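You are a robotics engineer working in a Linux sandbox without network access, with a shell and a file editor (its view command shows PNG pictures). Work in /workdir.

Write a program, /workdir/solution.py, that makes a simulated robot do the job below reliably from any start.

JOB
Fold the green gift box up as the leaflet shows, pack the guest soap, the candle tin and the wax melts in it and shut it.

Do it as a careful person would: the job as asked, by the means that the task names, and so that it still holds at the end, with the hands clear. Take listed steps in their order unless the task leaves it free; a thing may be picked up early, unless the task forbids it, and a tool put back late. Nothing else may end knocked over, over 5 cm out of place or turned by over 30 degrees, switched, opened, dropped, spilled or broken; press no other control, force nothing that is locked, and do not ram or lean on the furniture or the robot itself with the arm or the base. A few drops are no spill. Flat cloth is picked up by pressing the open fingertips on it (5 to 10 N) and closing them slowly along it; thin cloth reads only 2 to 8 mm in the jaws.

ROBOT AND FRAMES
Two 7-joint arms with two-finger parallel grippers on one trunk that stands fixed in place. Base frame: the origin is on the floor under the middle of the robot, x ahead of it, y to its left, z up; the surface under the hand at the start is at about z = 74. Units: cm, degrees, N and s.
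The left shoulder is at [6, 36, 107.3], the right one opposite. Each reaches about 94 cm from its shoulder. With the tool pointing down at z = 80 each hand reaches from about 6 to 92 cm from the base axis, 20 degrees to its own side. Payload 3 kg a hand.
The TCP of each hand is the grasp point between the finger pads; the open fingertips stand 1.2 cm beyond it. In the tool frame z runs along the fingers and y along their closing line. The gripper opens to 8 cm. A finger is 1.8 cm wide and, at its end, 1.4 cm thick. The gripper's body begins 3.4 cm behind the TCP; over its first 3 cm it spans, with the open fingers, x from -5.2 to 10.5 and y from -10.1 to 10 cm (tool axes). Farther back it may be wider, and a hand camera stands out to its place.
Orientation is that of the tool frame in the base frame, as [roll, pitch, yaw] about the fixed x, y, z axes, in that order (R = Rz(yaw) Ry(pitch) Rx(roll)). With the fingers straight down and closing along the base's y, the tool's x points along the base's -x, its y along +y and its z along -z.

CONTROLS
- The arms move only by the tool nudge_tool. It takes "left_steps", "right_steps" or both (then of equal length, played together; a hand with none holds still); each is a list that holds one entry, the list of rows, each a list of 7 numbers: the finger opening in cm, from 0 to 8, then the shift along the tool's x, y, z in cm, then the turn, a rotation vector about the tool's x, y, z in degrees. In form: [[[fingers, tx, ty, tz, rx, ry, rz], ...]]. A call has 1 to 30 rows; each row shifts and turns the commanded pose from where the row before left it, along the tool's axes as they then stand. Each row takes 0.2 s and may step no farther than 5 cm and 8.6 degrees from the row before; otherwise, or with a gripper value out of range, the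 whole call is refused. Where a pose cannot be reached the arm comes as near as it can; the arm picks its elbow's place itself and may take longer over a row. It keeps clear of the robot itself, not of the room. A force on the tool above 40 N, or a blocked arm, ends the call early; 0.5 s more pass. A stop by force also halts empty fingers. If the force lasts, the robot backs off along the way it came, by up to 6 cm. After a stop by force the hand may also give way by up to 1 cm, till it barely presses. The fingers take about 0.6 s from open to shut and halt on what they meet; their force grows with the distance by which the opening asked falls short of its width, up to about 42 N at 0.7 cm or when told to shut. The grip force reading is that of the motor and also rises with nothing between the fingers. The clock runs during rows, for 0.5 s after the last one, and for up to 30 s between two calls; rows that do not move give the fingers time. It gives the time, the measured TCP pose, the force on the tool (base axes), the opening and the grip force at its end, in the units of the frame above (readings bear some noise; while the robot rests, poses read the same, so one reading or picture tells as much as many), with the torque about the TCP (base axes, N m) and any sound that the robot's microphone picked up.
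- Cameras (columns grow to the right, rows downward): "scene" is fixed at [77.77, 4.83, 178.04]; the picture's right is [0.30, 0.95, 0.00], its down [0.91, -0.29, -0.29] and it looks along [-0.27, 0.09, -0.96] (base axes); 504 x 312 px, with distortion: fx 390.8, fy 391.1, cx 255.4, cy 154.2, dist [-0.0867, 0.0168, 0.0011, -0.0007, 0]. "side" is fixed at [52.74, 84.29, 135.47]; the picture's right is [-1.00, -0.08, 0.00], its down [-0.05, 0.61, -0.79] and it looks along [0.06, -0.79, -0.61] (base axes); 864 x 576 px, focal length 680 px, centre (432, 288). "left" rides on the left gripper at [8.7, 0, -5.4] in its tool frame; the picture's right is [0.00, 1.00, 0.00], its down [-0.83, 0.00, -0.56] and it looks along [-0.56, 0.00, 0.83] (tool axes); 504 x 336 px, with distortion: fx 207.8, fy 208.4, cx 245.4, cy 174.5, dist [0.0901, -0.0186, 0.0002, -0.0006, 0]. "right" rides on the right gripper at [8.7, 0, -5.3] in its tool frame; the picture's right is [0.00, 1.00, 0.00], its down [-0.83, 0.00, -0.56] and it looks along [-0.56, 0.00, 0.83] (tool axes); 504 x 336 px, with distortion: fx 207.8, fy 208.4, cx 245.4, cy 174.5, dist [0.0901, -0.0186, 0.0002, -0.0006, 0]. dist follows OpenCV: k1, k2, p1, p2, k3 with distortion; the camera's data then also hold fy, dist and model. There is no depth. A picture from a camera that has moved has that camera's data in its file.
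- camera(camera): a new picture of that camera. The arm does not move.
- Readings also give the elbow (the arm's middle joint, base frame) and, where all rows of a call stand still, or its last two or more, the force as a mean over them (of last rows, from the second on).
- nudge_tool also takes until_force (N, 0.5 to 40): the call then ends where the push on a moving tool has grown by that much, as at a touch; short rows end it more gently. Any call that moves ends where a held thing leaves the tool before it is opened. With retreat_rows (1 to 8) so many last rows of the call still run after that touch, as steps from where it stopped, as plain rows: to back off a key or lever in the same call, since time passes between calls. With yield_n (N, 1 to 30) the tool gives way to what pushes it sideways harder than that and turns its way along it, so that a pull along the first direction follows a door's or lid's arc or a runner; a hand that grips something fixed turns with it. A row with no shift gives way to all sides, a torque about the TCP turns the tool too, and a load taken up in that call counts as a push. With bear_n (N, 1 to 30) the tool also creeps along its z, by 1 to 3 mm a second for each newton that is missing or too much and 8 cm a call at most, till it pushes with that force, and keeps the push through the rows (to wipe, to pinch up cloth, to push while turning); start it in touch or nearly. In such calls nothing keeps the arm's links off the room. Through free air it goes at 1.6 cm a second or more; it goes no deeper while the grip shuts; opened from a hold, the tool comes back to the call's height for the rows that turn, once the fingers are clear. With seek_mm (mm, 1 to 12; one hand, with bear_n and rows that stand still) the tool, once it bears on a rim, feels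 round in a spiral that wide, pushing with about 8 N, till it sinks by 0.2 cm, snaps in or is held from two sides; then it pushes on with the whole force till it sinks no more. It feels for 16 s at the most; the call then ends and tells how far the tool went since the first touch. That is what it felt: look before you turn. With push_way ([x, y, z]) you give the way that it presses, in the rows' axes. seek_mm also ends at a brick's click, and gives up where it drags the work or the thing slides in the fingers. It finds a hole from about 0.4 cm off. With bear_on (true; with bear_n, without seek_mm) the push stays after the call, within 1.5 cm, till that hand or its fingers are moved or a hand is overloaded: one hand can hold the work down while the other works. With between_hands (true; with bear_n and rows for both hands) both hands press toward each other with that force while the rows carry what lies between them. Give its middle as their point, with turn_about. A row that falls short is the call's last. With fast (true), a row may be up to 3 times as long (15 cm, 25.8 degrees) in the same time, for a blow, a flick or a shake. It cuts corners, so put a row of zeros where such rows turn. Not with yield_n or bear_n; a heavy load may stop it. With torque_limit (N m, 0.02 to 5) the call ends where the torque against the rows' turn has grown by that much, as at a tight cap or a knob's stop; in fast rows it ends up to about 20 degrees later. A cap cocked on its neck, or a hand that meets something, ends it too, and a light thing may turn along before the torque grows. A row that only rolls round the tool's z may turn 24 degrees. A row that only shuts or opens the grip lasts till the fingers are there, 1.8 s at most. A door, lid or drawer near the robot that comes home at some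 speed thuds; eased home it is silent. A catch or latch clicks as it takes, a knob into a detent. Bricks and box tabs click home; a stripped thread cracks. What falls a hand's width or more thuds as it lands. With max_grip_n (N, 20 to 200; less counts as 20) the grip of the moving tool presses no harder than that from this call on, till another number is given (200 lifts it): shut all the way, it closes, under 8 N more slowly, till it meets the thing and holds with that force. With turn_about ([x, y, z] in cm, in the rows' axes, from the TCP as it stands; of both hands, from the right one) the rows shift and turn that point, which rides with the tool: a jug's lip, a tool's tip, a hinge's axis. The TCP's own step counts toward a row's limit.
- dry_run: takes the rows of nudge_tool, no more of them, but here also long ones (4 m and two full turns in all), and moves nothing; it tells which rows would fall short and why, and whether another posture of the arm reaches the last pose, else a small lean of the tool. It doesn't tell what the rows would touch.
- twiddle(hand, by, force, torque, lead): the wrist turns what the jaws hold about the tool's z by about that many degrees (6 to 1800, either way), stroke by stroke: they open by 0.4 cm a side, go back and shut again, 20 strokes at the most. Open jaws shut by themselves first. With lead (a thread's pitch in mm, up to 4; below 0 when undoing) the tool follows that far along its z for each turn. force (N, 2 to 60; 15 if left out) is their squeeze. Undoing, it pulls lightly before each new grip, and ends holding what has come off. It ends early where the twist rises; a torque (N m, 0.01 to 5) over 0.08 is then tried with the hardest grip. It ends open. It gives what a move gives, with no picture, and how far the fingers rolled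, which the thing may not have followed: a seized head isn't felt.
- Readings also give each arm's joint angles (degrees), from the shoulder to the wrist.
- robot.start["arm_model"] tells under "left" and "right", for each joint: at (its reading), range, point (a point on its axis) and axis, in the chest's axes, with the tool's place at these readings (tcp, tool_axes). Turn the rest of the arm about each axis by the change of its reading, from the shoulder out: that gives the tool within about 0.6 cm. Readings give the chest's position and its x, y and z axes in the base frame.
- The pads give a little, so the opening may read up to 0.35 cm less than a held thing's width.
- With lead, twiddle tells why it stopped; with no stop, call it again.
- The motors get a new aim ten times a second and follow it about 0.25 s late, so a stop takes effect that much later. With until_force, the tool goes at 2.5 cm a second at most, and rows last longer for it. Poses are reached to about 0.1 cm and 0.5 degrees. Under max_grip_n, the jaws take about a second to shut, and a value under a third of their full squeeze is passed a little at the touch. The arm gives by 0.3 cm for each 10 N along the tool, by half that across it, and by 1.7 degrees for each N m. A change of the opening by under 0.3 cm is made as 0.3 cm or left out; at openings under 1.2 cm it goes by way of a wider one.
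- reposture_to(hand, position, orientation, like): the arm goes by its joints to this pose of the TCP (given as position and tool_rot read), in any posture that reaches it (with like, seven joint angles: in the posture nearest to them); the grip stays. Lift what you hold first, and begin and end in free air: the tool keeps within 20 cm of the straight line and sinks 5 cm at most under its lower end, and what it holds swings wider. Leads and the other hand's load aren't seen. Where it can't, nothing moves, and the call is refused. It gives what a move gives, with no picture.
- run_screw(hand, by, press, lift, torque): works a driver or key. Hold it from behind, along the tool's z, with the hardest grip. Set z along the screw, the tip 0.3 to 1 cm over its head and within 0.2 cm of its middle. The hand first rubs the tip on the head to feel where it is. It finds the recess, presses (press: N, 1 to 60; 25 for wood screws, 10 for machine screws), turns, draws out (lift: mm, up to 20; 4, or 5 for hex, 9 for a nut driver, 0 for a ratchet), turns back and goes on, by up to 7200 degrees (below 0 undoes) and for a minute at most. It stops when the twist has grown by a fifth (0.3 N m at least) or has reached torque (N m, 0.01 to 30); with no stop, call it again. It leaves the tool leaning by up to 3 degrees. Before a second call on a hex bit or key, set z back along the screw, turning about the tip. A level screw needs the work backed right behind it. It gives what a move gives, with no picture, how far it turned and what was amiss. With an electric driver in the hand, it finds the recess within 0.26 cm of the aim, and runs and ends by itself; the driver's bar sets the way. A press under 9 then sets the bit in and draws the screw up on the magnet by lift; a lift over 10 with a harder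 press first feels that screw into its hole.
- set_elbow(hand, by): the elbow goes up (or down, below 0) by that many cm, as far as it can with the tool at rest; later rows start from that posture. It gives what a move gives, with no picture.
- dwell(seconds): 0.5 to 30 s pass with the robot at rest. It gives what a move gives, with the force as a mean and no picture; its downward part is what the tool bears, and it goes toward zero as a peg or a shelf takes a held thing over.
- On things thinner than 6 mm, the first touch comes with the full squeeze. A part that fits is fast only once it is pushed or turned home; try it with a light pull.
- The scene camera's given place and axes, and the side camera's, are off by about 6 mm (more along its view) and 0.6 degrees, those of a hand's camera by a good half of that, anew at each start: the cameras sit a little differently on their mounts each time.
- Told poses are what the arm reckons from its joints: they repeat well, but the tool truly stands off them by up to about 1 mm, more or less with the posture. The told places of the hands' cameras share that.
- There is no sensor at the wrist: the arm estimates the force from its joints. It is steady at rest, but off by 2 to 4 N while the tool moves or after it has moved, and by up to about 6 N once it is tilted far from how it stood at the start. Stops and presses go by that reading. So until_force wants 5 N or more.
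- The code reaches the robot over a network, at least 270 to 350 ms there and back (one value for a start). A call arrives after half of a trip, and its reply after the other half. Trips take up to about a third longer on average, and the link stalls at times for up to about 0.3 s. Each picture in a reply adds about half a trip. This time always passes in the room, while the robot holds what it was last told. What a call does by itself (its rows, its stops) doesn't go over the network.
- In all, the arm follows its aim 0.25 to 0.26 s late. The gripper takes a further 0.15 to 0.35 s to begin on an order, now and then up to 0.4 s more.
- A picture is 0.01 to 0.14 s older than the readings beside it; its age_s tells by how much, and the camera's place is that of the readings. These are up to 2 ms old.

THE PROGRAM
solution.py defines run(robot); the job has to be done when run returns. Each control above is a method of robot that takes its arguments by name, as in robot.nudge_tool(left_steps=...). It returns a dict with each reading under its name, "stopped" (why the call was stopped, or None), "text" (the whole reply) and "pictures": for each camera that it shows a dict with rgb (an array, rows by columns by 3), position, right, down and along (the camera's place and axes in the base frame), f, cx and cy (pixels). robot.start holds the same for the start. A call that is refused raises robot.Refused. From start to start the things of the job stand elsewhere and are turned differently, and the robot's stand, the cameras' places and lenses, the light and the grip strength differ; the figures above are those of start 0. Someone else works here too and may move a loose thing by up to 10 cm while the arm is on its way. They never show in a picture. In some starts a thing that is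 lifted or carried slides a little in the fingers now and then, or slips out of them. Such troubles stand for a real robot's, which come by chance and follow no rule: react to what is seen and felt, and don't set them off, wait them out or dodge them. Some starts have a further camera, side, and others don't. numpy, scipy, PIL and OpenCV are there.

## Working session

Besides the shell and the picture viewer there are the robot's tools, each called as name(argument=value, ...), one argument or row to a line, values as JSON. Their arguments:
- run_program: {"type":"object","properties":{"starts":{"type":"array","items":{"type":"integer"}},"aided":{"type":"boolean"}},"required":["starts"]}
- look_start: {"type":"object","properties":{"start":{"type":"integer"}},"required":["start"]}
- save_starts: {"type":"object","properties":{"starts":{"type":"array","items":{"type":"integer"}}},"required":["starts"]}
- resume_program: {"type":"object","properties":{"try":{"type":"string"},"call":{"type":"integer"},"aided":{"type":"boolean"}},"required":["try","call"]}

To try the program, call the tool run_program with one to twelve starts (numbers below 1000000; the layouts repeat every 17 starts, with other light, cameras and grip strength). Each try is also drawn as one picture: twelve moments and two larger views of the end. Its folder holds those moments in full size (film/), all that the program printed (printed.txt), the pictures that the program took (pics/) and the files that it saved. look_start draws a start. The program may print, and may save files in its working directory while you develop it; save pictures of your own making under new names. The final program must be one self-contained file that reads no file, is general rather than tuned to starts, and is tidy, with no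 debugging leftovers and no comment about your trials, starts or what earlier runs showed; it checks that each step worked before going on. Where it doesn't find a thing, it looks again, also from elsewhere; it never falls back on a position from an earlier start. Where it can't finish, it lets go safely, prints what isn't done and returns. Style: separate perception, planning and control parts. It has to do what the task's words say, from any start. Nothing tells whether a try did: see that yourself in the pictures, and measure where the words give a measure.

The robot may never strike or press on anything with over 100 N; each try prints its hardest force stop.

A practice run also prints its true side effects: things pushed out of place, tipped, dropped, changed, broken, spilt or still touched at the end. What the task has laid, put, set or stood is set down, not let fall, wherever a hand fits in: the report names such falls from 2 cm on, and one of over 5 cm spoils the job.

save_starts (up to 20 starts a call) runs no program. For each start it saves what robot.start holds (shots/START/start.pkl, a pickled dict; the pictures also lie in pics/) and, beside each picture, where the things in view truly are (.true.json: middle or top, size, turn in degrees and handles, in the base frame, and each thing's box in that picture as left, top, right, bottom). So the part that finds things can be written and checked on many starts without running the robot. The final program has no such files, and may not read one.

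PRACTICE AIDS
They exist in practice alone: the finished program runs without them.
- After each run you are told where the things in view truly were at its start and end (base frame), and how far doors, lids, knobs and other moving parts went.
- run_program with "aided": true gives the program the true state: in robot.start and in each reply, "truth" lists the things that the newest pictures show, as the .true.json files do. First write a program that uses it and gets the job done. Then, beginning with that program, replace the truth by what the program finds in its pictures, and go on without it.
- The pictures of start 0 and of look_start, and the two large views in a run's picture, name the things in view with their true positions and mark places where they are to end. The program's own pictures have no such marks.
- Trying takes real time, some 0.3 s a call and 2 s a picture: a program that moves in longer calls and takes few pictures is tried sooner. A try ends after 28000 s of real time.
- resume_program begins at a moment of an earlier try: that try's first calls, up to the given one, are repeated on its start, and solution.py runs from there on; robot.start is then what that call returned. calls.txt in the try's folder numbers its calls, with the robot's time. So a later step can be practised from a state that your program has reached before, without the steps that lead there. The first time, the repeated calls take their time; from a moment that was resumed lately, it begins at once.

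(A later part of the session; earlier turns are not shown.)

run_program(
  starts=[3,13],
  aided=true,
)

```text
start 3: the program ran to its end; ended at 600 s after 283 calls; force stops 0; side effects: none; picture: runs/104_start3/film.png
truly, at the start (base frame, cm): green gift box middle [65.1, 7.7, 74.1], turned -12.0 degrees; guest soap middle [53.3, -17.6, 75.1], turned -57.0 degrees; green gift box inside top [65.1, 7.8, 74.3], turned -12.0 degrees; candle tin middle [53.4, -33.8, 75.1], turned 172.0 degrees; wax melts middle [63.9, -21.4, 75.0], turned -1.0 degrees; green gift box left back ear middle [57.1, 20.8, 74.1], turned to 0.0 degrees (shut 90.0, open 0.0); green gift box left side middle [54.7, 9.9, 74.1], turned to -0.0 degrees (shut 90.0, open 0.0); green gift box back wall middle [67.5, 18.6, 74.1], turned to -0.0 degrees (shut 90.0, open 0.0); green gift box left lid wing middle [60.4, 31.4, 74.1], turned to 0.0 degrees (shut 90.0, open 0.0); green gift box lid middle [69.8, 29.0, 74.1], turned to 0.0 degrees (shut 90.0, open 0.0); green gift box left front ear middle [52.3, -1.1, 74.1], turned to -0.0 degrees (shut 90.0, open 0.0); green gift box right back ear middle [77.9, 16.3, 74.1], turned to 0.0 degrees (shut 90.0, open 0.0); green gift box front wall middle [62.7, -3.3, 74.1], turned to -0.0 degrees (shut 90.0, open 0.0); green gift box right side middle [75.5, 5.4, 74.1], turned to -0.0 degrees (shut 90.0, open 0.0); green gift box inner wall middle [61.5, -8.8, 74.1], turned to 0.0 degrees (shut 90.0, open 0.0); green gift box wall top middle [62.1, -6.0, 74.1], turned to -0.0 degrees (shut 90.0, open 0.0)
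truly, at the end (base frame, cm): green gift box middle [65.9, 15.8, 74.1], turned 20.0 degrees; guest soap middle [48.4, -24.0, 75.1], turned -56.0 degrees; green gift box inside top [65.8, 16.0, 74.3], turned 20.0 degrees; candle tin middle [53.4, -33.8, 75.1], turned 172.0 degrees; wax melts middle [63.9, -21.4, 75.0], turned -1.0 degrees; green gift box wall top middle [68.7, 7.9, 79.2], turned to 88.8 degrees (shut 90.0, open 0.0); green gift box lid flap middle [56.0, 43.5, 84.4], turned to 27.1 degrees (shut 90.0, open 0.0); green gift box front wall middle [68.8, 7.6, 76.7], turned to 89.4 degrees (shut 90.0, open 0.0); green gift box inner wall middle [68.6, 8.3, 76.7], turned to 90.3 degrees (shut 90.0, open 0.0); green gift box left front ear middle [63.7, 6.2, 76.7], turned to 89.6 degrees (shut 90.0, open 0.0); green gift box right front ear middle [73.6, 9.7, 76.7], turned to 89.6 degrees (shut 90.0, open 0.0); green gift box left side middle [58.2, 13.1, 76.7], turned to 89.2 degrees (shut 90.0, open 0.0); green gift box right side middle [73.6, 18.6, 76.7], turned to 89.2 degrees (shut 90.0, open 0.0); green gift box right lid wing middle [66.3, 37.4, 81.3], turned to 90.8 degrees (shut 90.0, open 0.0); green gift box left back ear middle [58.0, 22.0, 76.7], turned to 87.1 degrees (shut 90.0, open 0.0); green gift box right back ear middle [68.1, 25.5, 76.7], turned to 88.2 degrees (shut 90.0, open 0.0)
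truly, parts that move: green gift box left back ear turns from 90 (shut) to 0 (open) degrees: 0 at the start, -8.9 to 171 on the way, 87.1 at the end; green gift box left side turns from 90 (shut) to 0 (open) degrees: -0 at the start, -0 to 141.3 on the way, 89.2 at the end; green gift box back wall turns from 90 (shut) to 0 (open) degrees: -0 at the start, -0.7 to 28.5 on the way, 21.7 at the end; green gift box left lid wing turns from 90 (shut) to 0 (open) degrees: 0 at the start, 0 to 74.4 on the way, 38.9 at the end; green gift box lid turns from 90 (shut) to 0 (open) degrees: 0 at the start, -0.5 to 20.9 on the way, 3.1 at the end; green gift box left front ear turns from 90 (shut) to 0 (open) degrees: -0 at the start, -8.8 to 167 on the way, 89.6 at the end; green gift box right back ear turns from 90 (shut) to 0 (open) degrees: 0 at the start, -17.1 to 166.9 on the way, 88.2 at the end; green gift box front wall turns from 90 (shut) to 0 (open) degrees: -0 at the start, -0.1 to 90.8 on the way, 89.4 at the end
Setback: right hand out of reach, approached as far as the arm can: row 16 (row 16: the arm would meet the other arm; short by 0.4 cm and 0.0 degrees)
Setback: right hand out of reach, approached as far as the arm can: row 1 (row 1: the arm is stretched; short by 0.4 cm and 1.0 degrees)
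Setback: right hand out of reach, approached as far as the arm can: row 7 (row 7: the arm is stretched; short by 1.9 cm and 6.0 degrees)
Stopped: right hand out of reach, approached as far as the arm can: row 2 (row 2: the arm is stretched; short by 0.4 cm and 2.0 degrees). Not done: pack the guest soap, pack the candle tin, pack the wax melts, shut the box.

start 13: the program ran to its end; ended at 714 s after 322 calls; force stops 0; side effects: none; picture: runs/104_start13/film.png
truly, at the start (base frame, cm): green gift box middle [46.4, 10.0, 74.1], turned -7.0 degrees; guest soap middle [43.7, -23.3, 75.1], turned 124.0 degrees; green gift box inside top [46.5, 10.1, 74.3], turned -7.0 degrees; candle tin middle [57.9, -13.5, 75.1], turned 131.0 degrees; wax melts middle [70.6, -15.6, 75.0], turned 172.0 degrees; green gift box back wall middle [47.8, 21.1, 74.1], turned to -0.0 degrees (shut 90.0, open 0.0); green gift box right back ear middle [58.4, 19.7, 74.1], turned to 0.0 degrees (shut 90.0, open 0.0); green gift box right side middle [57.0, 8.7, 74.1], turned to -0.0 degrees (shut 90.0, open 0.0); green gift box left back ear middle [37.3, 22.3, 74.1], turned to 0.0 degrees (shut 90.0, open 0.0); green gift box left side middle [35.9, 11.3, 74.1], turned to -0.0 degrees (shut 90.0, open 0.0); green gift box lid middle [49.1, 31.6, 74.1], turned to 0.0 degrees (shut 90.0, open 0.0); green gift box right lid wing middle [58.7, 30.8, 74.1], turned to 0.0 degrees (shut 90.0, open 0.0); green gift box front wall middle [45.1, -1.1, 74.1], turned to -0.0 degrees (shut 90.0, open 0.0); green gift box right front ear middle [55.6, -2.5, 74.1], turned to -0.0 degrees (shut 90.0, open 0.0); green gift box inner wall middle [44.4, -6.7, 74.1], turned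 to 0.0 degrees (shut 90.0, open 0.0); green gift box wall top middle [44.7, -3.9, 74.1], turned to -0.0 degrees (shut 90.0, open 0.0)
truly, at the end (base frame, cm): green gift box middle [50.9, 5.6, 74.1], turned 8.0 degrees; guest soap middle [43.4, -28.1, 75.1], turned 124.0 degrees; green gift box inside top [50.8, 5.8, 74.3], turned 8.0 degrees; candle tin middle [64.4, -24.2, 75.1], turned 131.0 degrees; wax melts middle [70.6, -15.6, 75.0], turned 172.0 degrees; green gift box wall top middle [52.0, -2.6, 79.2], turned to 88.6 degrees (shut 90.0, open 0.0); green gift box lid flap middle [47.0, 34.8, 84.1], turned to 33.7 degrees (shut 90.0, open 0.0); green gift box front wall middle [52.0, -3.0, 76.7], turned to 89.4 degrees (shut 90.0, open 0.0); green gift box inner wall middle [51.9, -2.3, 76.7], turned to 90.6 degrees (shut 90.0, open 0.0); green gift box right front ear middle [57.2, -1.9, 76.7], turned to 89.6 degrees (shut 90.0, open 0.0); green gift box left front ear middle [46.8, -3.3, 76.7], turned to 89.6 degrees (shut 90.0, open 0.0); green gift box right side middle [59.0, 6.7, 76.7], turned to 89.2 degrees (shut 90.0, open 0.0); green gift box right lid wing middle [55.8, 26.8, 81.1], turned to 89.9 degrees (shut 90.0, open 0.0); green gift box left side middle [42.8, 4.6, 76.7], turned to 89.2 degrees (shut 90.0, open 0.0); green gift box lid middle [48.1, 26.3, 79.2], turned to 1.5 degrees (shut 90.0, open 0.0); green gift box right back ear middle [55.1, 14.7, 76.7], turned to 87.1 degrees (shut 90.0, open 0.0)
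truly, parts that move: green gift box back wall turns from 90 (shut) to 0 (open) degrees: -0 at the start, -0.1 to 29.5 on the way, 21.5 at the end; green gift box right back ear turns from 90 (shut) to 0 (open) degrees: 0 at the start, -18.1 to 166.9 on the way, 87.1 at the end; green gift box right side turns from 90 (shut) to 0 (open) degrees: -0 at the start, -0 to 145.5 on the way, 89.2 at the end; green gift box left back ear turns from 90 (shut) to 0 (open) degrees: 0 at the start, -8.4 to 167.6 on the way, 87.6 at the end; green gift box left side turns from 90 (shut) to 0 (open) degrees: -0 at the start, -0 to 140.9 on the way, 89.2 at the end; green gift box lid turns from 90 (shut) to 0 (open) degrees: 0 at the start, -0.1 to 16.8 on the way, 1.5 at the end; green gift box right lid wing turns from 90 (shut) to 0 (open) degrees: 0 at the start, 0 to 163.1 on the way, 89.9 at the end; green gift box front wall turns from 90 (shut) to 0 (open) degrees: -0 at the start, -0 to 90.6 on the way, 89.4 at the end
Setback: right hand out of reach, approached as far as the arm can: row 27 (row 27: the arm would meet the other arm; short by 0.3 cm and 0.0 degrees)
Setback: left hand out of reach, approached as far as the arm can: row 17 (row 17: the arm would meet the other arm; short by 0.3 cm and 0.0 degrees)
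Stopped: could not fold the wings in. Not done: pack the guest soap, pack the candle tin, pack the wax melts, shut the box.
```

```bash
cd /workdir && ls && wc -l src/* && cat build.sh final.sh sum.sh show.sh q.sh
```

```text
__pycache__
baseline_solution.py
brief.sh
build.sh
dev
final.sh
geo0.py
grid.py
last.sh
lock.sh
ortho.py
pics
q.sh
runs
shots
show.sh
solution.py
src
src_bak1
src_bak2
start0
sum.sh
tabs.sh
v
  224 src/0_head.py
  304 src/1_perception.py
  213 src/3_planning.py
  225 src/4_arms.py
  569 src/5_skills.py
  322 src/6_job.py
   83 src/dev_log.py
   59 src/dev_run.py
    9 src/t1.py
 2008 total
# sh build.sh [run:call ...] [extra.py]: dev build, optionally with the states saved at those calls (chosen by the clock)
cd /workdir
cat src/0_head.py src/1_perception.py src/3_planning.py src/4_arms.py src/5_skills.py src/6_job.py src/dev_log.py > solution.py
python3 - "$@" >> solution.py <<'P'
import sys,glob,pickle,re
S={}; extra=''
for a in sys.argv[1:]:
    if a.endswith('.py'): extra+=open(a).read(); continue
    r,n=a.split(':'); d=glob.glob('runs/%s'%r)[0]
    s=pickle.load(open(d+'/state%s.pkl'%n,'rb'))
    s['mounts']={h:m.tolist() for h,m in s['mounts'].items()}; s['cal']=any(s['mounts']['left']); s['edge']=float(s['edge']); s['grips']={h:float(g) for h,g in s['grips'].items()}
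    S[int(re.search(r'#%s t=(\d+)'%n,open(d+'/log.txt').read()).group(1))]=s
print('STATES=%r'%S); print(extra)
P
python3 -m py_compile solution.py
# sh final.sh: the final program, without the development lines
cd /workdir
cat src/0_head.py src/1_perception.py src/3_planning.py src/4_arms.py src/5_skills.py src/6_job.py | grep -v '#D$' | sed 's/ as why:$/:/' > solution.py
python3 -m py_compile solution.py && python3 dev/lint.py solution.py
# sh sum.sh run starts...: retries, stops and agreement per run
r=$1; shift
for s in "$@"; do f=runs/${r}_start$s/log.txt; echo "## $s $(grep -E '^END' $f | cut -c1-22)"; grep -E "^(== .* [1-9][0-9]? #|MOVED|SETB|ELBOW|SHORT|REFUSED|STOPPED|Trace|[A-Za-z]*Error)" $f | sed -E 's/ l\[.*#/ #/; s/\(the readings.*#/#/' | cut -c1-130 | grep -v "pack the box [12] " ; grep -E "^SEEN" $f | awk '{printf "%s ",substr($2,3)}'; echo; done
# sh show.sh run_start [regex] [width]: lines of a run's log
d=/workdir/runs/$1; [ -d $d ] || d=$(ls -d /workdir/runs/$1_*)
grep -E "${2:-^(==|SEEN|ITEMS|STOP|SETB|MOVED|HEARD|OFF|SHORT|ELBOW|REFUSED|END|Trace|  |[A-Za-z]*Error)}" $d/log.txt | sed -E 's/\. /,/g; s/  +/ /g; s/\[ /[/g; s/\.\]/]/g; s/ \]/]/g; s/ ([FN](BE|FE|w))=(8[6-9]|9[0-3])//g; s/ ([FN]S|FW)=(89|90)//g; s/the commanded p.*#/#/; s/-0,/0,/g' | cut -c1-${3:-170}
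# sh q.sh run from to [l|r]: joint angles per call
sed 's/, /,/g' runs/$1/q.txt | awk -v a=$2 -v b=$3 -v h=${4:-l} '$1>=a && $1<=b {s=(h=="l")?$3" "$5:$6" "$7" "$8; if (s!=p) print $1,substr($2,1,1),s; p=s}' | paste - - -
```

```bash
cd /workdir && sh sum.sh 104 3 13
```

```text
## 3 END t=600 real=603 l[ 
MOVED green gift box [0.  0.7 3.5] #251
SHORT right hand out of reach, approached as far as the arm can: row 16 (row 16: the arm would meet the other arm; short by 0.4 cm
SETBACK right hand out of reach, approached as far as the arm can: row 16 (row 16: the arm would meet the ot #259
SHORT right hand out of reach, approached as far as the arm can: row 1 (row 1: the arm would meet the other arm; short by 1.3 cm a
MOVED green gift box [2.4 1.3 1.1] #261
MOVED green gift box [ 0.2  4.4 -3.1] #262
SHORT right hand out of reach, approached as far as the arm can: row 3 (row 3: the arm would meet the other arm; short by 2.3 cm a
MOVED green gift box [ 4.1  3.2 -1.8] #263
== fold the wings in 1 #268 t=568
MOVED green gift box [-0.4  0.7  3.4] #273
SHORT right hand out of reach, approached as far as the arm can: row 1 (row 1: the arm is stretched; short by 0.4 cm and 1.0 degre
SETBACK right hand out of reach, approached as far as the arm can: row 1 (row 1: the arm is stretched; short #275
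MOVED green gift box [ 0.3 -0.7 -2.4] #276
REFUSED right it found no way there; nothing moved #278
SHORT right hand out of reach, approached as far as the arm can: row 7 (row 7: the arm is stretched; short by 1.9 cm and 6.0 degre
SETBACK right hand out of reach, approached as far as the arm can: row 7 (row 7: the arm is stretched; short #279
REFUSED right it found no way there; nothing moved #280
SHORT right hand out of reach, approached as far as the arm can: row 2 (row 2: the arm is stretched; short by 0.4 cm and 2.0 degre
STOPPED right hand out of reach, approached as far as the arm can: row 2 (row 2: the arm is stretched; short by 0.4 cm and 2.0 deg
87 98 98 97 98 98 95 95 92 92 93 94 87 84 
## 13 END t=713 real=701 l[ 
ELBOW [2.89, -40.7, 139.49] #111
MOVED green gift box [-0.1  0.8  3.5] #268
SHORT right hand out of reach, approached as far as the arm can: row 27 (row 27: the arm would meet the other arm; short by 0.3 cm
SETBACK right hand out of reach, approached as far as the arm can: row 27 (row 27: the arm would meet the ot #276
SHORT right hand out of reach, approached as far as the arm can: row 3 (row 3: the arm would meet the other arm; short by 1.3 cm a
SHORT right hand out of reach, approached as far as the arm can: row 4 (row 4: the arm would meet the other arm; short by 2.5 cm a
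== fold the wings in 1 #286 t=620
MOVED green gift box [0.  0.7 3.3] #292
MOVED green gift box [1.9 0.3 1.1] #295
SHORT left hand out of reach, approached as far as the arm can: row 17 (row 17: the arm would meet the other arm; short by 0.3 cm 
SETBACK left hand out of reach, approached as far as the arm can: row 17 (row 17: the arm would meet the oth #296
SHORT right hand out of reach, approached as far as the arm can: row 1 (row 1: the arm would meet the other arm; short by 1.3 cm a
MOVED green gift box [-0.9  0.3 -3.3] #299
== fold the wings in 2 #303 t=662
MOVED green gift box [0.1 0.8 3.5] #309
MOVED green gift box [ 1.6 -0.5 -1.4] #311
MOVED green gift box [-0.6 -0.6 -3.3] #316
STOPPED could not fold the wings in #322
93 98 98 98 98 98 94 95 93 94 93 95 93 81 66 85 
```

```bash
cd /workdir && cat src/0_head.py src/3_planning.py
```

```text
"""Fold the green gift box, pack the soap, the tin and the wax melts in it and shut it.

Lengths are in cm, angles in degrees, forces in N. The box's frame has its origin on the table under
the middle of the floor panel, u across the blank (away from the robot), v toward the lid, z up.
"""
import math
import re
from collections import namedtuple
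from contextlib import suppress
from functools import partial

import cv2
import numpy as np
from scipy import ndimage
from scipy.optimize import least_squares
from scipy.spatial.transform import Rotation

# ---------------------------------------------------------------------------------------------
# Geometry
# ---------------------------------------------------------------------------------------------

U, V, UP = np.eye(3)
DOWN = -UP
HANDS = {'left': 1, 'right': -1}  # the side of the box, along v, on which each hand works
TIP = 1.2                         # fingertips beyond the TCP
HALF_FINGER = 0.9                 # half a finger's width
FINGER = 1.35                     # a fingertip's thickness
OPEN = 8.0
WRIST_RANGE = (-65, 195)          # of the right hand; the left one's is its mirror image
TABLE = 74.0

Pose = namedtuple('Pose', 'p R grip')


def sin(deg):
    return math.sin(math.radians(deg))


def cos(deg):
    return math.cos(math.radians(deg))


def wrapped(angle, period=360):
    return (angle + period / 2) % period - period / 2


def unit(v):
    v = np.asarray(v, float)
    return v / np.linalg.norm(v, axis=-1, keepdims=True)


def turn(axis, deg):
    return cv2.Rodrigues(unit(axis) * math.radians(deg))[0]


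def tool_axes(z, x):
    """Orientation with the fingers along z and the camera toward x."""
    z = unit(z)
    x = unit(np.asarray(x, float) - z * np.dot(x, z))
    return np.stack([x, np.cross(z, x), z], axis=1)


def lengthwise(lean=0.0):
    """Jaws closing along v, camera toward the robot, fingers leaning toward +v."""
    return tool_axes([0, sin(lean), -cos(lean)], -U)


def crosswise(hand, lean=0.0):
    """Jaws closing along u, wrist and camera leaning out to the hand's own side."""
    side = HANDS[hand]
    return tool_axes([0, -side * sin(lean), -cos(lean)], side * V)


def wrist_angle(hand, R):
    """How far the hand is turned about the vertical, within the range of its wrist."""
    middle = -HANDS[hand] * np.mean(WRIST_RANGE)
    return middle + wrapped(math.degrees(math.atan2(-R[1, 0], -R[0, 0])) - middle)


def shifted(pose, by):
    return pose._replace(p=pose.p + by)


class Frame:
    """A level frame on the table."""

    def __init__(self, x, y, yaw):
        self.origin = np.array([x, y, TABLE], float)
        self.yaw = float(yaw)
        self.R = turn(UP, yaw)

    def point(self, local):
        return self.origin + np.asarray(local, float) @ self.R.T

    def way(self, local):
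        return np.asarray(local, float) @ self.R.T

    def local(self, point):
        return (np.asarray(point, float) - self.origin) @ self.R

    def offset(self, u, v, yaw=0.0):
        return Frame(*self.point((u, v, 0))[:2], self.yaw + yaw)

    def distance(self, other):
        return np.linalg.norm(other.origin - self.origin)

    def pose(self, at, axes, grip, tool_point=(0, 0, TIP)):
        """The pose that puts a point of the tool at a point of this frame."""
        R = self.R @ axes
        return Pose(self.point(at) - R @ np.asarray(tool_point, float), R, grip)


# ---------------------------------------------------------------------------------------------
# The things of the job
# ---------------------------------------------------------------------------------------------

CARD = 0.3
SIDE_HINGE, END_HINGE, WALL = 8.15, 8.65, 5.0
EAR_HINGE = 8.33
LID, FLAP = 16.31, 4.14
FLAP_HINGE = END_HINGE + WALL + LID
WING_HINGE, WING, WING_MIDDLE = 7.71, 4.19, 23.3

Panel = namedtuple('Panel', 'parent hinge outward corners')


def blank_panels():
    """The convex panels of the flat blank, parents first, each with the hinge that it turns on."""

    def strip(inner, half_inner, outer, half_outer):
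        return [(-half_inner, inner), (half_inner, inner), (half_outer, outer), (-half_outer, outer)]

    panels = {
        'floor': (None, (0, 0), V, strip(-END_HINGE, SIDE_HINGE, END_HINGE, SIDE_HINGE)),
        'front wall': ('floor', (0, -END_HINGE), -V, strip(-END_HINGE, SIDE_HINGE, -13.65, SIDE_HINGE)),
        'wall top': ('front wall', (0, -13.65), -V, strip(-13.65, 7.85, -14.31, 7.85)),
        'inner wall': ('wall top', (0, -14.31), -V, strip(-14.31, 7.85, -19.25, 7.6)),
        'back wall': ('floor', (0, END_HINGE), V, strip(END_HINGE, SIDE_HINGE, 13.65, SIDE_HINGE)),
        'lid': ('back wall', (0, 13.65), V, strip(13.65, WING_HINGE, FLAP_HINGE, WING_HINGE)),
        'flap': ('lid', (0, FLAP_HINGE), V, strip(FLAP_HINGE, 7.15, FLAP_HINGE + FLAP, 6.0))}
    for name, side in SIDES.items():
        def mirrored(*corners):
            return [(side * u, v) for u, v in corners]
        panels[name + ' side'] = ('floor', (side * SIDE_HINGE, 0), side * U, mirrored(
            (SIDE_HINGE, -EAR_HINGE), (13.15, -EAR_HINGE), (13.15, EAR_HINGE), (SIDE_HINGE, EAR_HINGE)))
        for ear, tip in ((' front ear', -14.25), (' back ear', 14.0)):
            end = np.sign(tip)
            panels[name + ear] = (name + ' side', (0, end * EAR_HINGE), end * V, mirrored(
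                (8.45, end * EAR_HINGE), (13.0, end * EAR_HINGE), (13.0, tip - 2 * end), (12.0, tip), (8.45, tip)))
        panels[name + ' wing'] = ('lid', (side * WING_HINGE, 0), side * U, mirrored(
            (WING_HINGE, 14.3), (9.3, 14.9), (10.8, 16.5), (11.9, 19.0), (11.9, 27.7), (WING_HINGE, 29.3)))
    return {name: Panel(parent, np.r_[hinge, 0.0], outward, np.c_[corners, np.zeros(len(corners))])
            for name, (parent, hinge, outward, corners) in panels.items()}


SIDES = {'far': 1, 'near': -1}
PANELS = blank_panels()


def both(panel):
    return [side + ' ' + panel for side in SIDES]


TABS = 2
LOCKED_BY_TABS = ['front wall', 'inner wall', *both('side'), *both('front ear')]


class Box(Frame):
    """Where the box lies, and the angle of each hinge that has been creased (0 flat, 90 square)."""

    def __init__(self, x, y, yaw, angles=(), locked=False):
        super().__init__(x, y, yaw)
        self.angles, self.locked = dict(angles), locked

    def __getitem__(self, hinge):
        hinge = 'inner wall' if hinge == 'wall top' else hinge  # the two creases of the roll-over move alike
        return 89.5 if self.locked and hinge in LOCKED_BY_TABS else self.angles.get(hinge, 0.0)

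    def folded(self, angles):
        return Box(*self.origin[:2], self.yaw, {**self.angles, **angles}, self.locked)

    def at(self, x, y, yaw):
        return Box(x, y, yaw, self.angles, self.locked)

    def with_tabs_in(self):
        free = {hinge: angle for hinge, angle in self.angles.items() if hinge not in LOCKED_BY_TABS}
        return Box(*self.origin[:2], self.yaw, free, True)

    def surrounds(self, frame):
        return self.locked and abs(self.local(frame.origin)).max() < SIDE_HINGE

    def floor_under(self, frame):
        return CARD * self.surrounds(frame)

    def placements(self):
        """For each panel, the turn and the shift from the flat blank into the base frame."""
        placed = {None: (self.R, self.origin + CARD / 2 * UP)}
        for name, panel in PANELS.items():
            R, t = placed[panel.parent]
            fold = turn(np.cross(panel.outward, UP), self[name])
            placed[name] = (R @ fold, t + R @ (panel.hinge - fold @ panel.hinge))
        return [placed[name] for name in PANELS]


GOAL = 6.8  # half the square within the box that the wings and the flap leave free

Kind = namedtuple('Kind', 'length width height round red contrast')  # contrast: of its rim, in warmth
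ITEMS = {'guest soap': Kind(7.0, 4.6, 2.2, False, False, 0.05),
         'candle tin': Kind(5.2, 5.2, 2.2, True, False, 0.12),
         'wax melts': Kind(5.6, 3.8, 2.0, False, True, 0.3)}

LEAFLET_WIDTH, LEAFLET_DEPTH, LEAFLET_HEIGHT, LEAFLET_LEAN = 42.0, 19.3, 26.5, 27.0

RING = np.array([(cos(angle), sin(angle), 0) for angle in np.arange(5.625, 360, 11.25)])


def rim_of(kind, margin=0.0):
    """Points round an item's foot, in its own frame."""
    ring = RING if kind.round else RING / abs(RING).max(axis=1, keepdims=True)
    return ring * [kind.length / 2 + margin, kind.width / 2 + margin, 0]


def rim_normals(kind):
    return RING if kind.round else np.sign(RING) * (abs(RING) == abs(RING).max(axis=1, keepdims=True))


# ---------------------------------------------------------------------------------------------
# Planning
# ---------------------------------------------------------------------------------------------

Block = namedtuple('Block', 'frame half_u half_v height')

# Heights of the fingertips above the table.
GRASP_HEIGHT, OVER_ITEMS, OVER_WALLS, OVER_ALL = 0.9, 4.2, 7.6, 29.0

DRIFT = (1.2, 0, 6)  # the shift and turn that squeezing two staggered pairs of panels gives the blank

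# Each item's u, v and turn in the box, which is filled from the back.
PACKING = {'guest soap': (2.3, 3.2, 90), 'candle tin': (-3.7, 2.5, 0), 'wax melts': (0, -3.8, 90)}


class Scene:
    """What is known of the table and the things on it."""

    def __init__(self):
        self.table_edge = self.leaflet = self.box = None
        self.items = {}

    def inside(self, name):
        return name in self.items and self.box.surrounds(self.items[name])

    def packed(self, name):
        """Whether an item lies in the box and clear of where the wings and the flap will go."""
        return self.inside(name) and abs(self.box.local(self.items[name].point(rim_of(ITEMS[name])))).max() < GOAL + 0.7

    def move_box(self, box):
        for name in filter(self.inside, ITEMS):
            u, v, _ = self.box.local(self.items[name].origin)
            self.items[name] = box.offset(u, v, self.items[name].yaw - self.box.yaw)
        self.box = box

    def leaflet_stand(self):
        return Block(self.leaflet.offset(LEAFLET_DEPTH / 2, 0), LEAFLET_DEPTH / 2, LEAFLET_WIDTH / 2, LEAFLET_HEIGHT)

    def obstacles(self, but):
        """Everything that the right hand must miss when it handles an item."""
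        box, wall, blocks = self.box, WALL + CARD, [self.leaflet_stand()]
        for name, frame in self.items.items():
            if name != but:
                kind = ITEMS[name]
                turns, half = ((0, 30, 60), 0.4) if kind.round else ((0,), 0.5)
                blocks += [Block(frame.offset(0, 0, by), half * kind.length, half * kind.width, kind.height + CARD)
                           for by in turns]
        if box.angles:
            blocks += [Block(box.offset(side * SIDE_HINGE, 0), CARD / 2, END_HINGE, wall) for side in (-1, 1)]
            blocks += [Block(box.offset(0, side * EAR_HINGE), SIDE_HINGE, 0.45, wall) for side in (-1, 1)]
            blocks.append(Block(box.offset(0, 22), SIDE_HINGE, 7, 16))
            if not box.locked:
                blocks.append(Block(box.offset(0, -12), SIDE_HINGE, 4, 8))
        return blocks


def gap(points, blocks):
    """How near the points, taken along their last axis but one, come to any of the blocks."""
    gaps = []
    for frame, half_u, half_v, height in blocks:
        beyond = abs(frame.local(points)) - [half_u, half_v, height]
        gaps.append(np.linalg.norm(np.maximum(beyond, 0), axis=-1) + np.minimum(beyond.max(axis=-1), 0))
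    return np.min(gaps, axis=(0, -1))


class Grasp(namedtuple('Grasp', 'name spot axes opening')):
    """A hold on an item from above: the jaws close across the spot's u."""

    def at(self, point, yaw=None):
        return self._replace(spot=Frame(*point[:2], self.spot.yaw if yaw is None else yaw))

    def pose(self, z, grip=0.0):
        return self.spot.pose((0, 0, z), self.axes, grip)

    def item_points(self, z=GRASP_HEIGHT):
        return self.spot.point(rim_of(ITEMS[self.name]) + (z - GRASP_HEIGHT) * UP)

    def finger_points(self, z=GRASP_HEIGHT):
        pad = self.opening / 2
        return self._placed([(x, side * y, TIP) for side in (-1, 1) for x in (-HALF_FINGER, 0, HALF_FINGER)
                             for y in (pad, pad + FINGER + 0.1)], z)

    def body_points(self, z=GRASP_HEIGHT):
        """Points a little outside the gripper's body and its camera."""
        body = [(x, y, -5) for x in (-4, 4) for y in (-11.5, -6, 6, 11.5)]
        return self._placed(body + [(12, 0, -6), (-6.5, 0, -6)], z)

    def hand_points(self, z=GRASP_HEIGHT):
        return np.r_[self.finger_points(z), self.body_points(z)]

    def _placed(self, points, z):
        pose = self.pose(z)
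        return pose.p + np.array(points) @ pose.R.T


def elbow_room(scene, frame):
    """How far the hands keep from the leaflet while they fold a blank that lies at a frame."""
    hands = [(np.interp(v, [20, 26], [20.5, 18]), v, 0) for v in range(-20, 35, 2)]
    return gap(frame.point(hands), [scene.leaflet_stand()])


def work_place(scene):
    """Where the blank lies well on the table and leaves the hands room, also once folding has turned it."""
    for x in np.arange(max(scene.table_edge + 16, 49), scene.table_edge + 11, -0.5):
        place = Frame(x, np.interp(x, [44, 51], [2.5, 6]), -4)
        if min(elbow_room(scene, place), elbow_room(scene, place.offset(*DRIFT))) > 2:
            break
    return place


def lies_at(box, place, shift=2.0, twist=3.5):
    return place.distance(box) < shift and abs(wrapped(box.yaw - place.yaw)) < twist


def workable(scene):
    """Whether the hands can go on folding the blank where it lies."""
    place = work_place(scene)
    return lies_at(scene.box, place, 4.5, 14) and elbow_room(scene, scene.box) > min(0, elbow_room(scene, place) - 1.5)


def lane(box, place):
    """The ground that the blank sweeps on its way to the work place, and the fingers there."""
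    blocks = [Block(place.offset(0, 7), 16, 30, 9)]
    for part in np.linspace(0, 1, 8):
        x, y, _ = box.origin + part * (place.origin - box.origin)
        blocks.append(Block(Frame(x, y, box.yaw + part * wrapped(place.yaw - box.yaw)).offset(0, 7.4), 13.2, 26.8, 9))
    return blocks


def in_the_way(scene, blocks):
    return [name for name, frame in scene.items.items() if gap(frame.point(rim_of(ITEMS[name])), blocks) < 1.5]


def lean_to_reach(frame, shoulder):
    """How far the fingers have to point outward to reach a place."""
    return np.interp(np.linalg.norm((frame.origin - shoulder)[:2]), [76, 82, 86, 90], [0, 14, 25, 38])


def plan_grasp(scene, name, shoulder, like=90):
    """The grasp with most room round the hand, near a wrist angle, and the room that it has."""
    kind, frame, blocks = ITEMS[name], scene.items[name], scene.obstacles(name)
    lean, outward = lean_to_reach(frame, shoulder), unit((frame.origin - shoulder) * [1, 1, 0])
    options = []
    for yaw in np.arange(-180, 360, 15) if kind.round else frame.yaw + np.arange(-360, 361, 180):
        spot = Frame(*frame.origin[:2], yaw)
        way = outward @ spot.R
        for spare in (1.4, 0.9, 0.5) if WRIST_RANGE[0] <= yaw <= WRIST_RANGE[1] else ():
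            grasp = Grasp(name, spot, turn(np.cross(way, UP), lean) @ lengthwise(), kind.width + 2 * spare)
            room, body = min(gap(grasp.hand_points(), blocks), spare), grasp.body_points()
            low = max(0, TABLE + 4 - body[:, 2].min()) + 4 * abs(way[1]) * sin(lean)
            wide = max(0, abs(body[:, 1]).max() - abs(shoulder[1]) - 12)
            options.append((room - 0.3 * low - 0.1 * wide - 0.002 * abs(yaw - like), room, grasp))
    _, room, grasp = max(options, key=lambda option: option[0])
    return grasp, room


def free_ground(scene, step):
    return level_grid(np.arange(scene.table_edge + 7, 73, step), np.arange(-38, -19, step), TABLE).reshape(-1, 1, 3)


def plan_parking(scene, grasp, keep_clear):
    """The same grasp over the nearest free spot on the right hand's side of the table."""
    spots, blocks = free_ground(scene, 1.0), scene.obstacles(grasp.name)
    shifts = spots - grasp.spot.origin
    item = grasp.item_points() + shifts
    room = np.minimum(gap(item, blocks) - 2, gap(grasp.hand_points() + shifts, blocks))
    passing = np.min([gap(item - part * shifts, blocks) for part in np.arange(0.1, 1, 0.1)], axis=0)
    merit = (8 * np.minimum(room, 2.5) + 30 * np.minimum(gap(item, keep_clear), 3.5) + 6 * np.minimum(passing, 0.5)
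             - np.linalg.norm(shifts[:, 0], axis=1))
    return grasp.at(spots[np.argmax(merit), 0])


def plan_packing(scene, grasp):
    """The grasp over the item's place in the box, or over the nearest with room; None without any."""
    box, blocks, (u, v, square) = scene.box, scene.obstacles(grasp.name), PACKING[grasp.name]
    spots = np.array([u, v, 0]) + level_grid(*[np.arange(-10, 10.1, 0.4)] * 2, CARD).reshape(-1, 1, 3)
    options = []
    for by in (0, 90):
        yaws = box.yaw + square + by + np.arange(-360, 361, 180)
        yaw = min(yaws[(yaws >= WRIST_RANGE[0]) & (yaws <= WRIST_RANGE[1])], key=lambda yaw: abs(yaw - grasp.spot.yaw))
        centred = grasp.at(box.origin, yaw)._replace(opening=ITEMS[grasp.name].width + 0.9)
        item = centred.item_points() + box.way(spots)
        room = np.min([gap(item, blocks), gap(centred.hand_points() + box.way(spots), blocks),
                       GOAL + 0.3 - abs(box.local(item)).max(axis=(1, 2))], axis=0)
        merit = np.minimum(room, 0.3) - 0.01 * np.linalg.norm(spots[:, 0, :2] - [u, v], axis=1) - by / 3000
        best = np.argmax(merit)
        options.append((merit[best], room[best], centred.at(box.point(spots[best, 0]))))
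    _, room, target = max(options, key=lambda option: option[0])
    return target if room > 0.1 else None


def plan_route(scene, grasp, target):
    """Poses that carry an item low, round the others, from one grasp to another and turn it where there is room."""
    box, blocks = scene.box, scene.obstacles(grasp.name)
    if box.surrounds(grasp.spot):
        return [grasp.pose(OVER_WALLS), target.pose(OVER_WALLS)]
    if box.surrounds(target.spot):
        entry = target.at(box.point((box.local(target.spot.origin)[0], -15, 0)))
        return plan_route(scene, grasp, entry) + [entry.pose(OVER_WALLS), target.pose(OVER_WALLS)]

    spots = np.r_[free_ground(scene, 3.0), [[grasp.spot.origin], [target.spot.origin]]]
    turning = [grasp.at(grasp.spot.origin, yaw) for yaw in np.linspace(grasp.spot.yaw, target.spot.yaw, 8)]
    stages = [(hold, 1) for hold in turning] + [(end, k / 12) for end in (grasp, target) for k in range(1, 12)]

    def room(points):
        return np.min([gap(points(hold) + part * (spots - hold.spot.origin), blocks) for hold, part in stages], axis=0)

    beside, below = room(lambda hold: hold.hand_points(OVER_ITEMS)), room(Grasp.item_points)
    length = sum(np.linalg.norm(spots[:, 0] - end.spot.origin, axis=1) for end in (grasp, target))
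    via = spots[np.argmax(80 * np.minimum(beside, 0.75) + 25 * np.minimum(below, 1) - length), 0]
    return [hold.pose(OVER_ITEMS) for hold in (grasp, grasp.at(via), target.at(via), target)]
```

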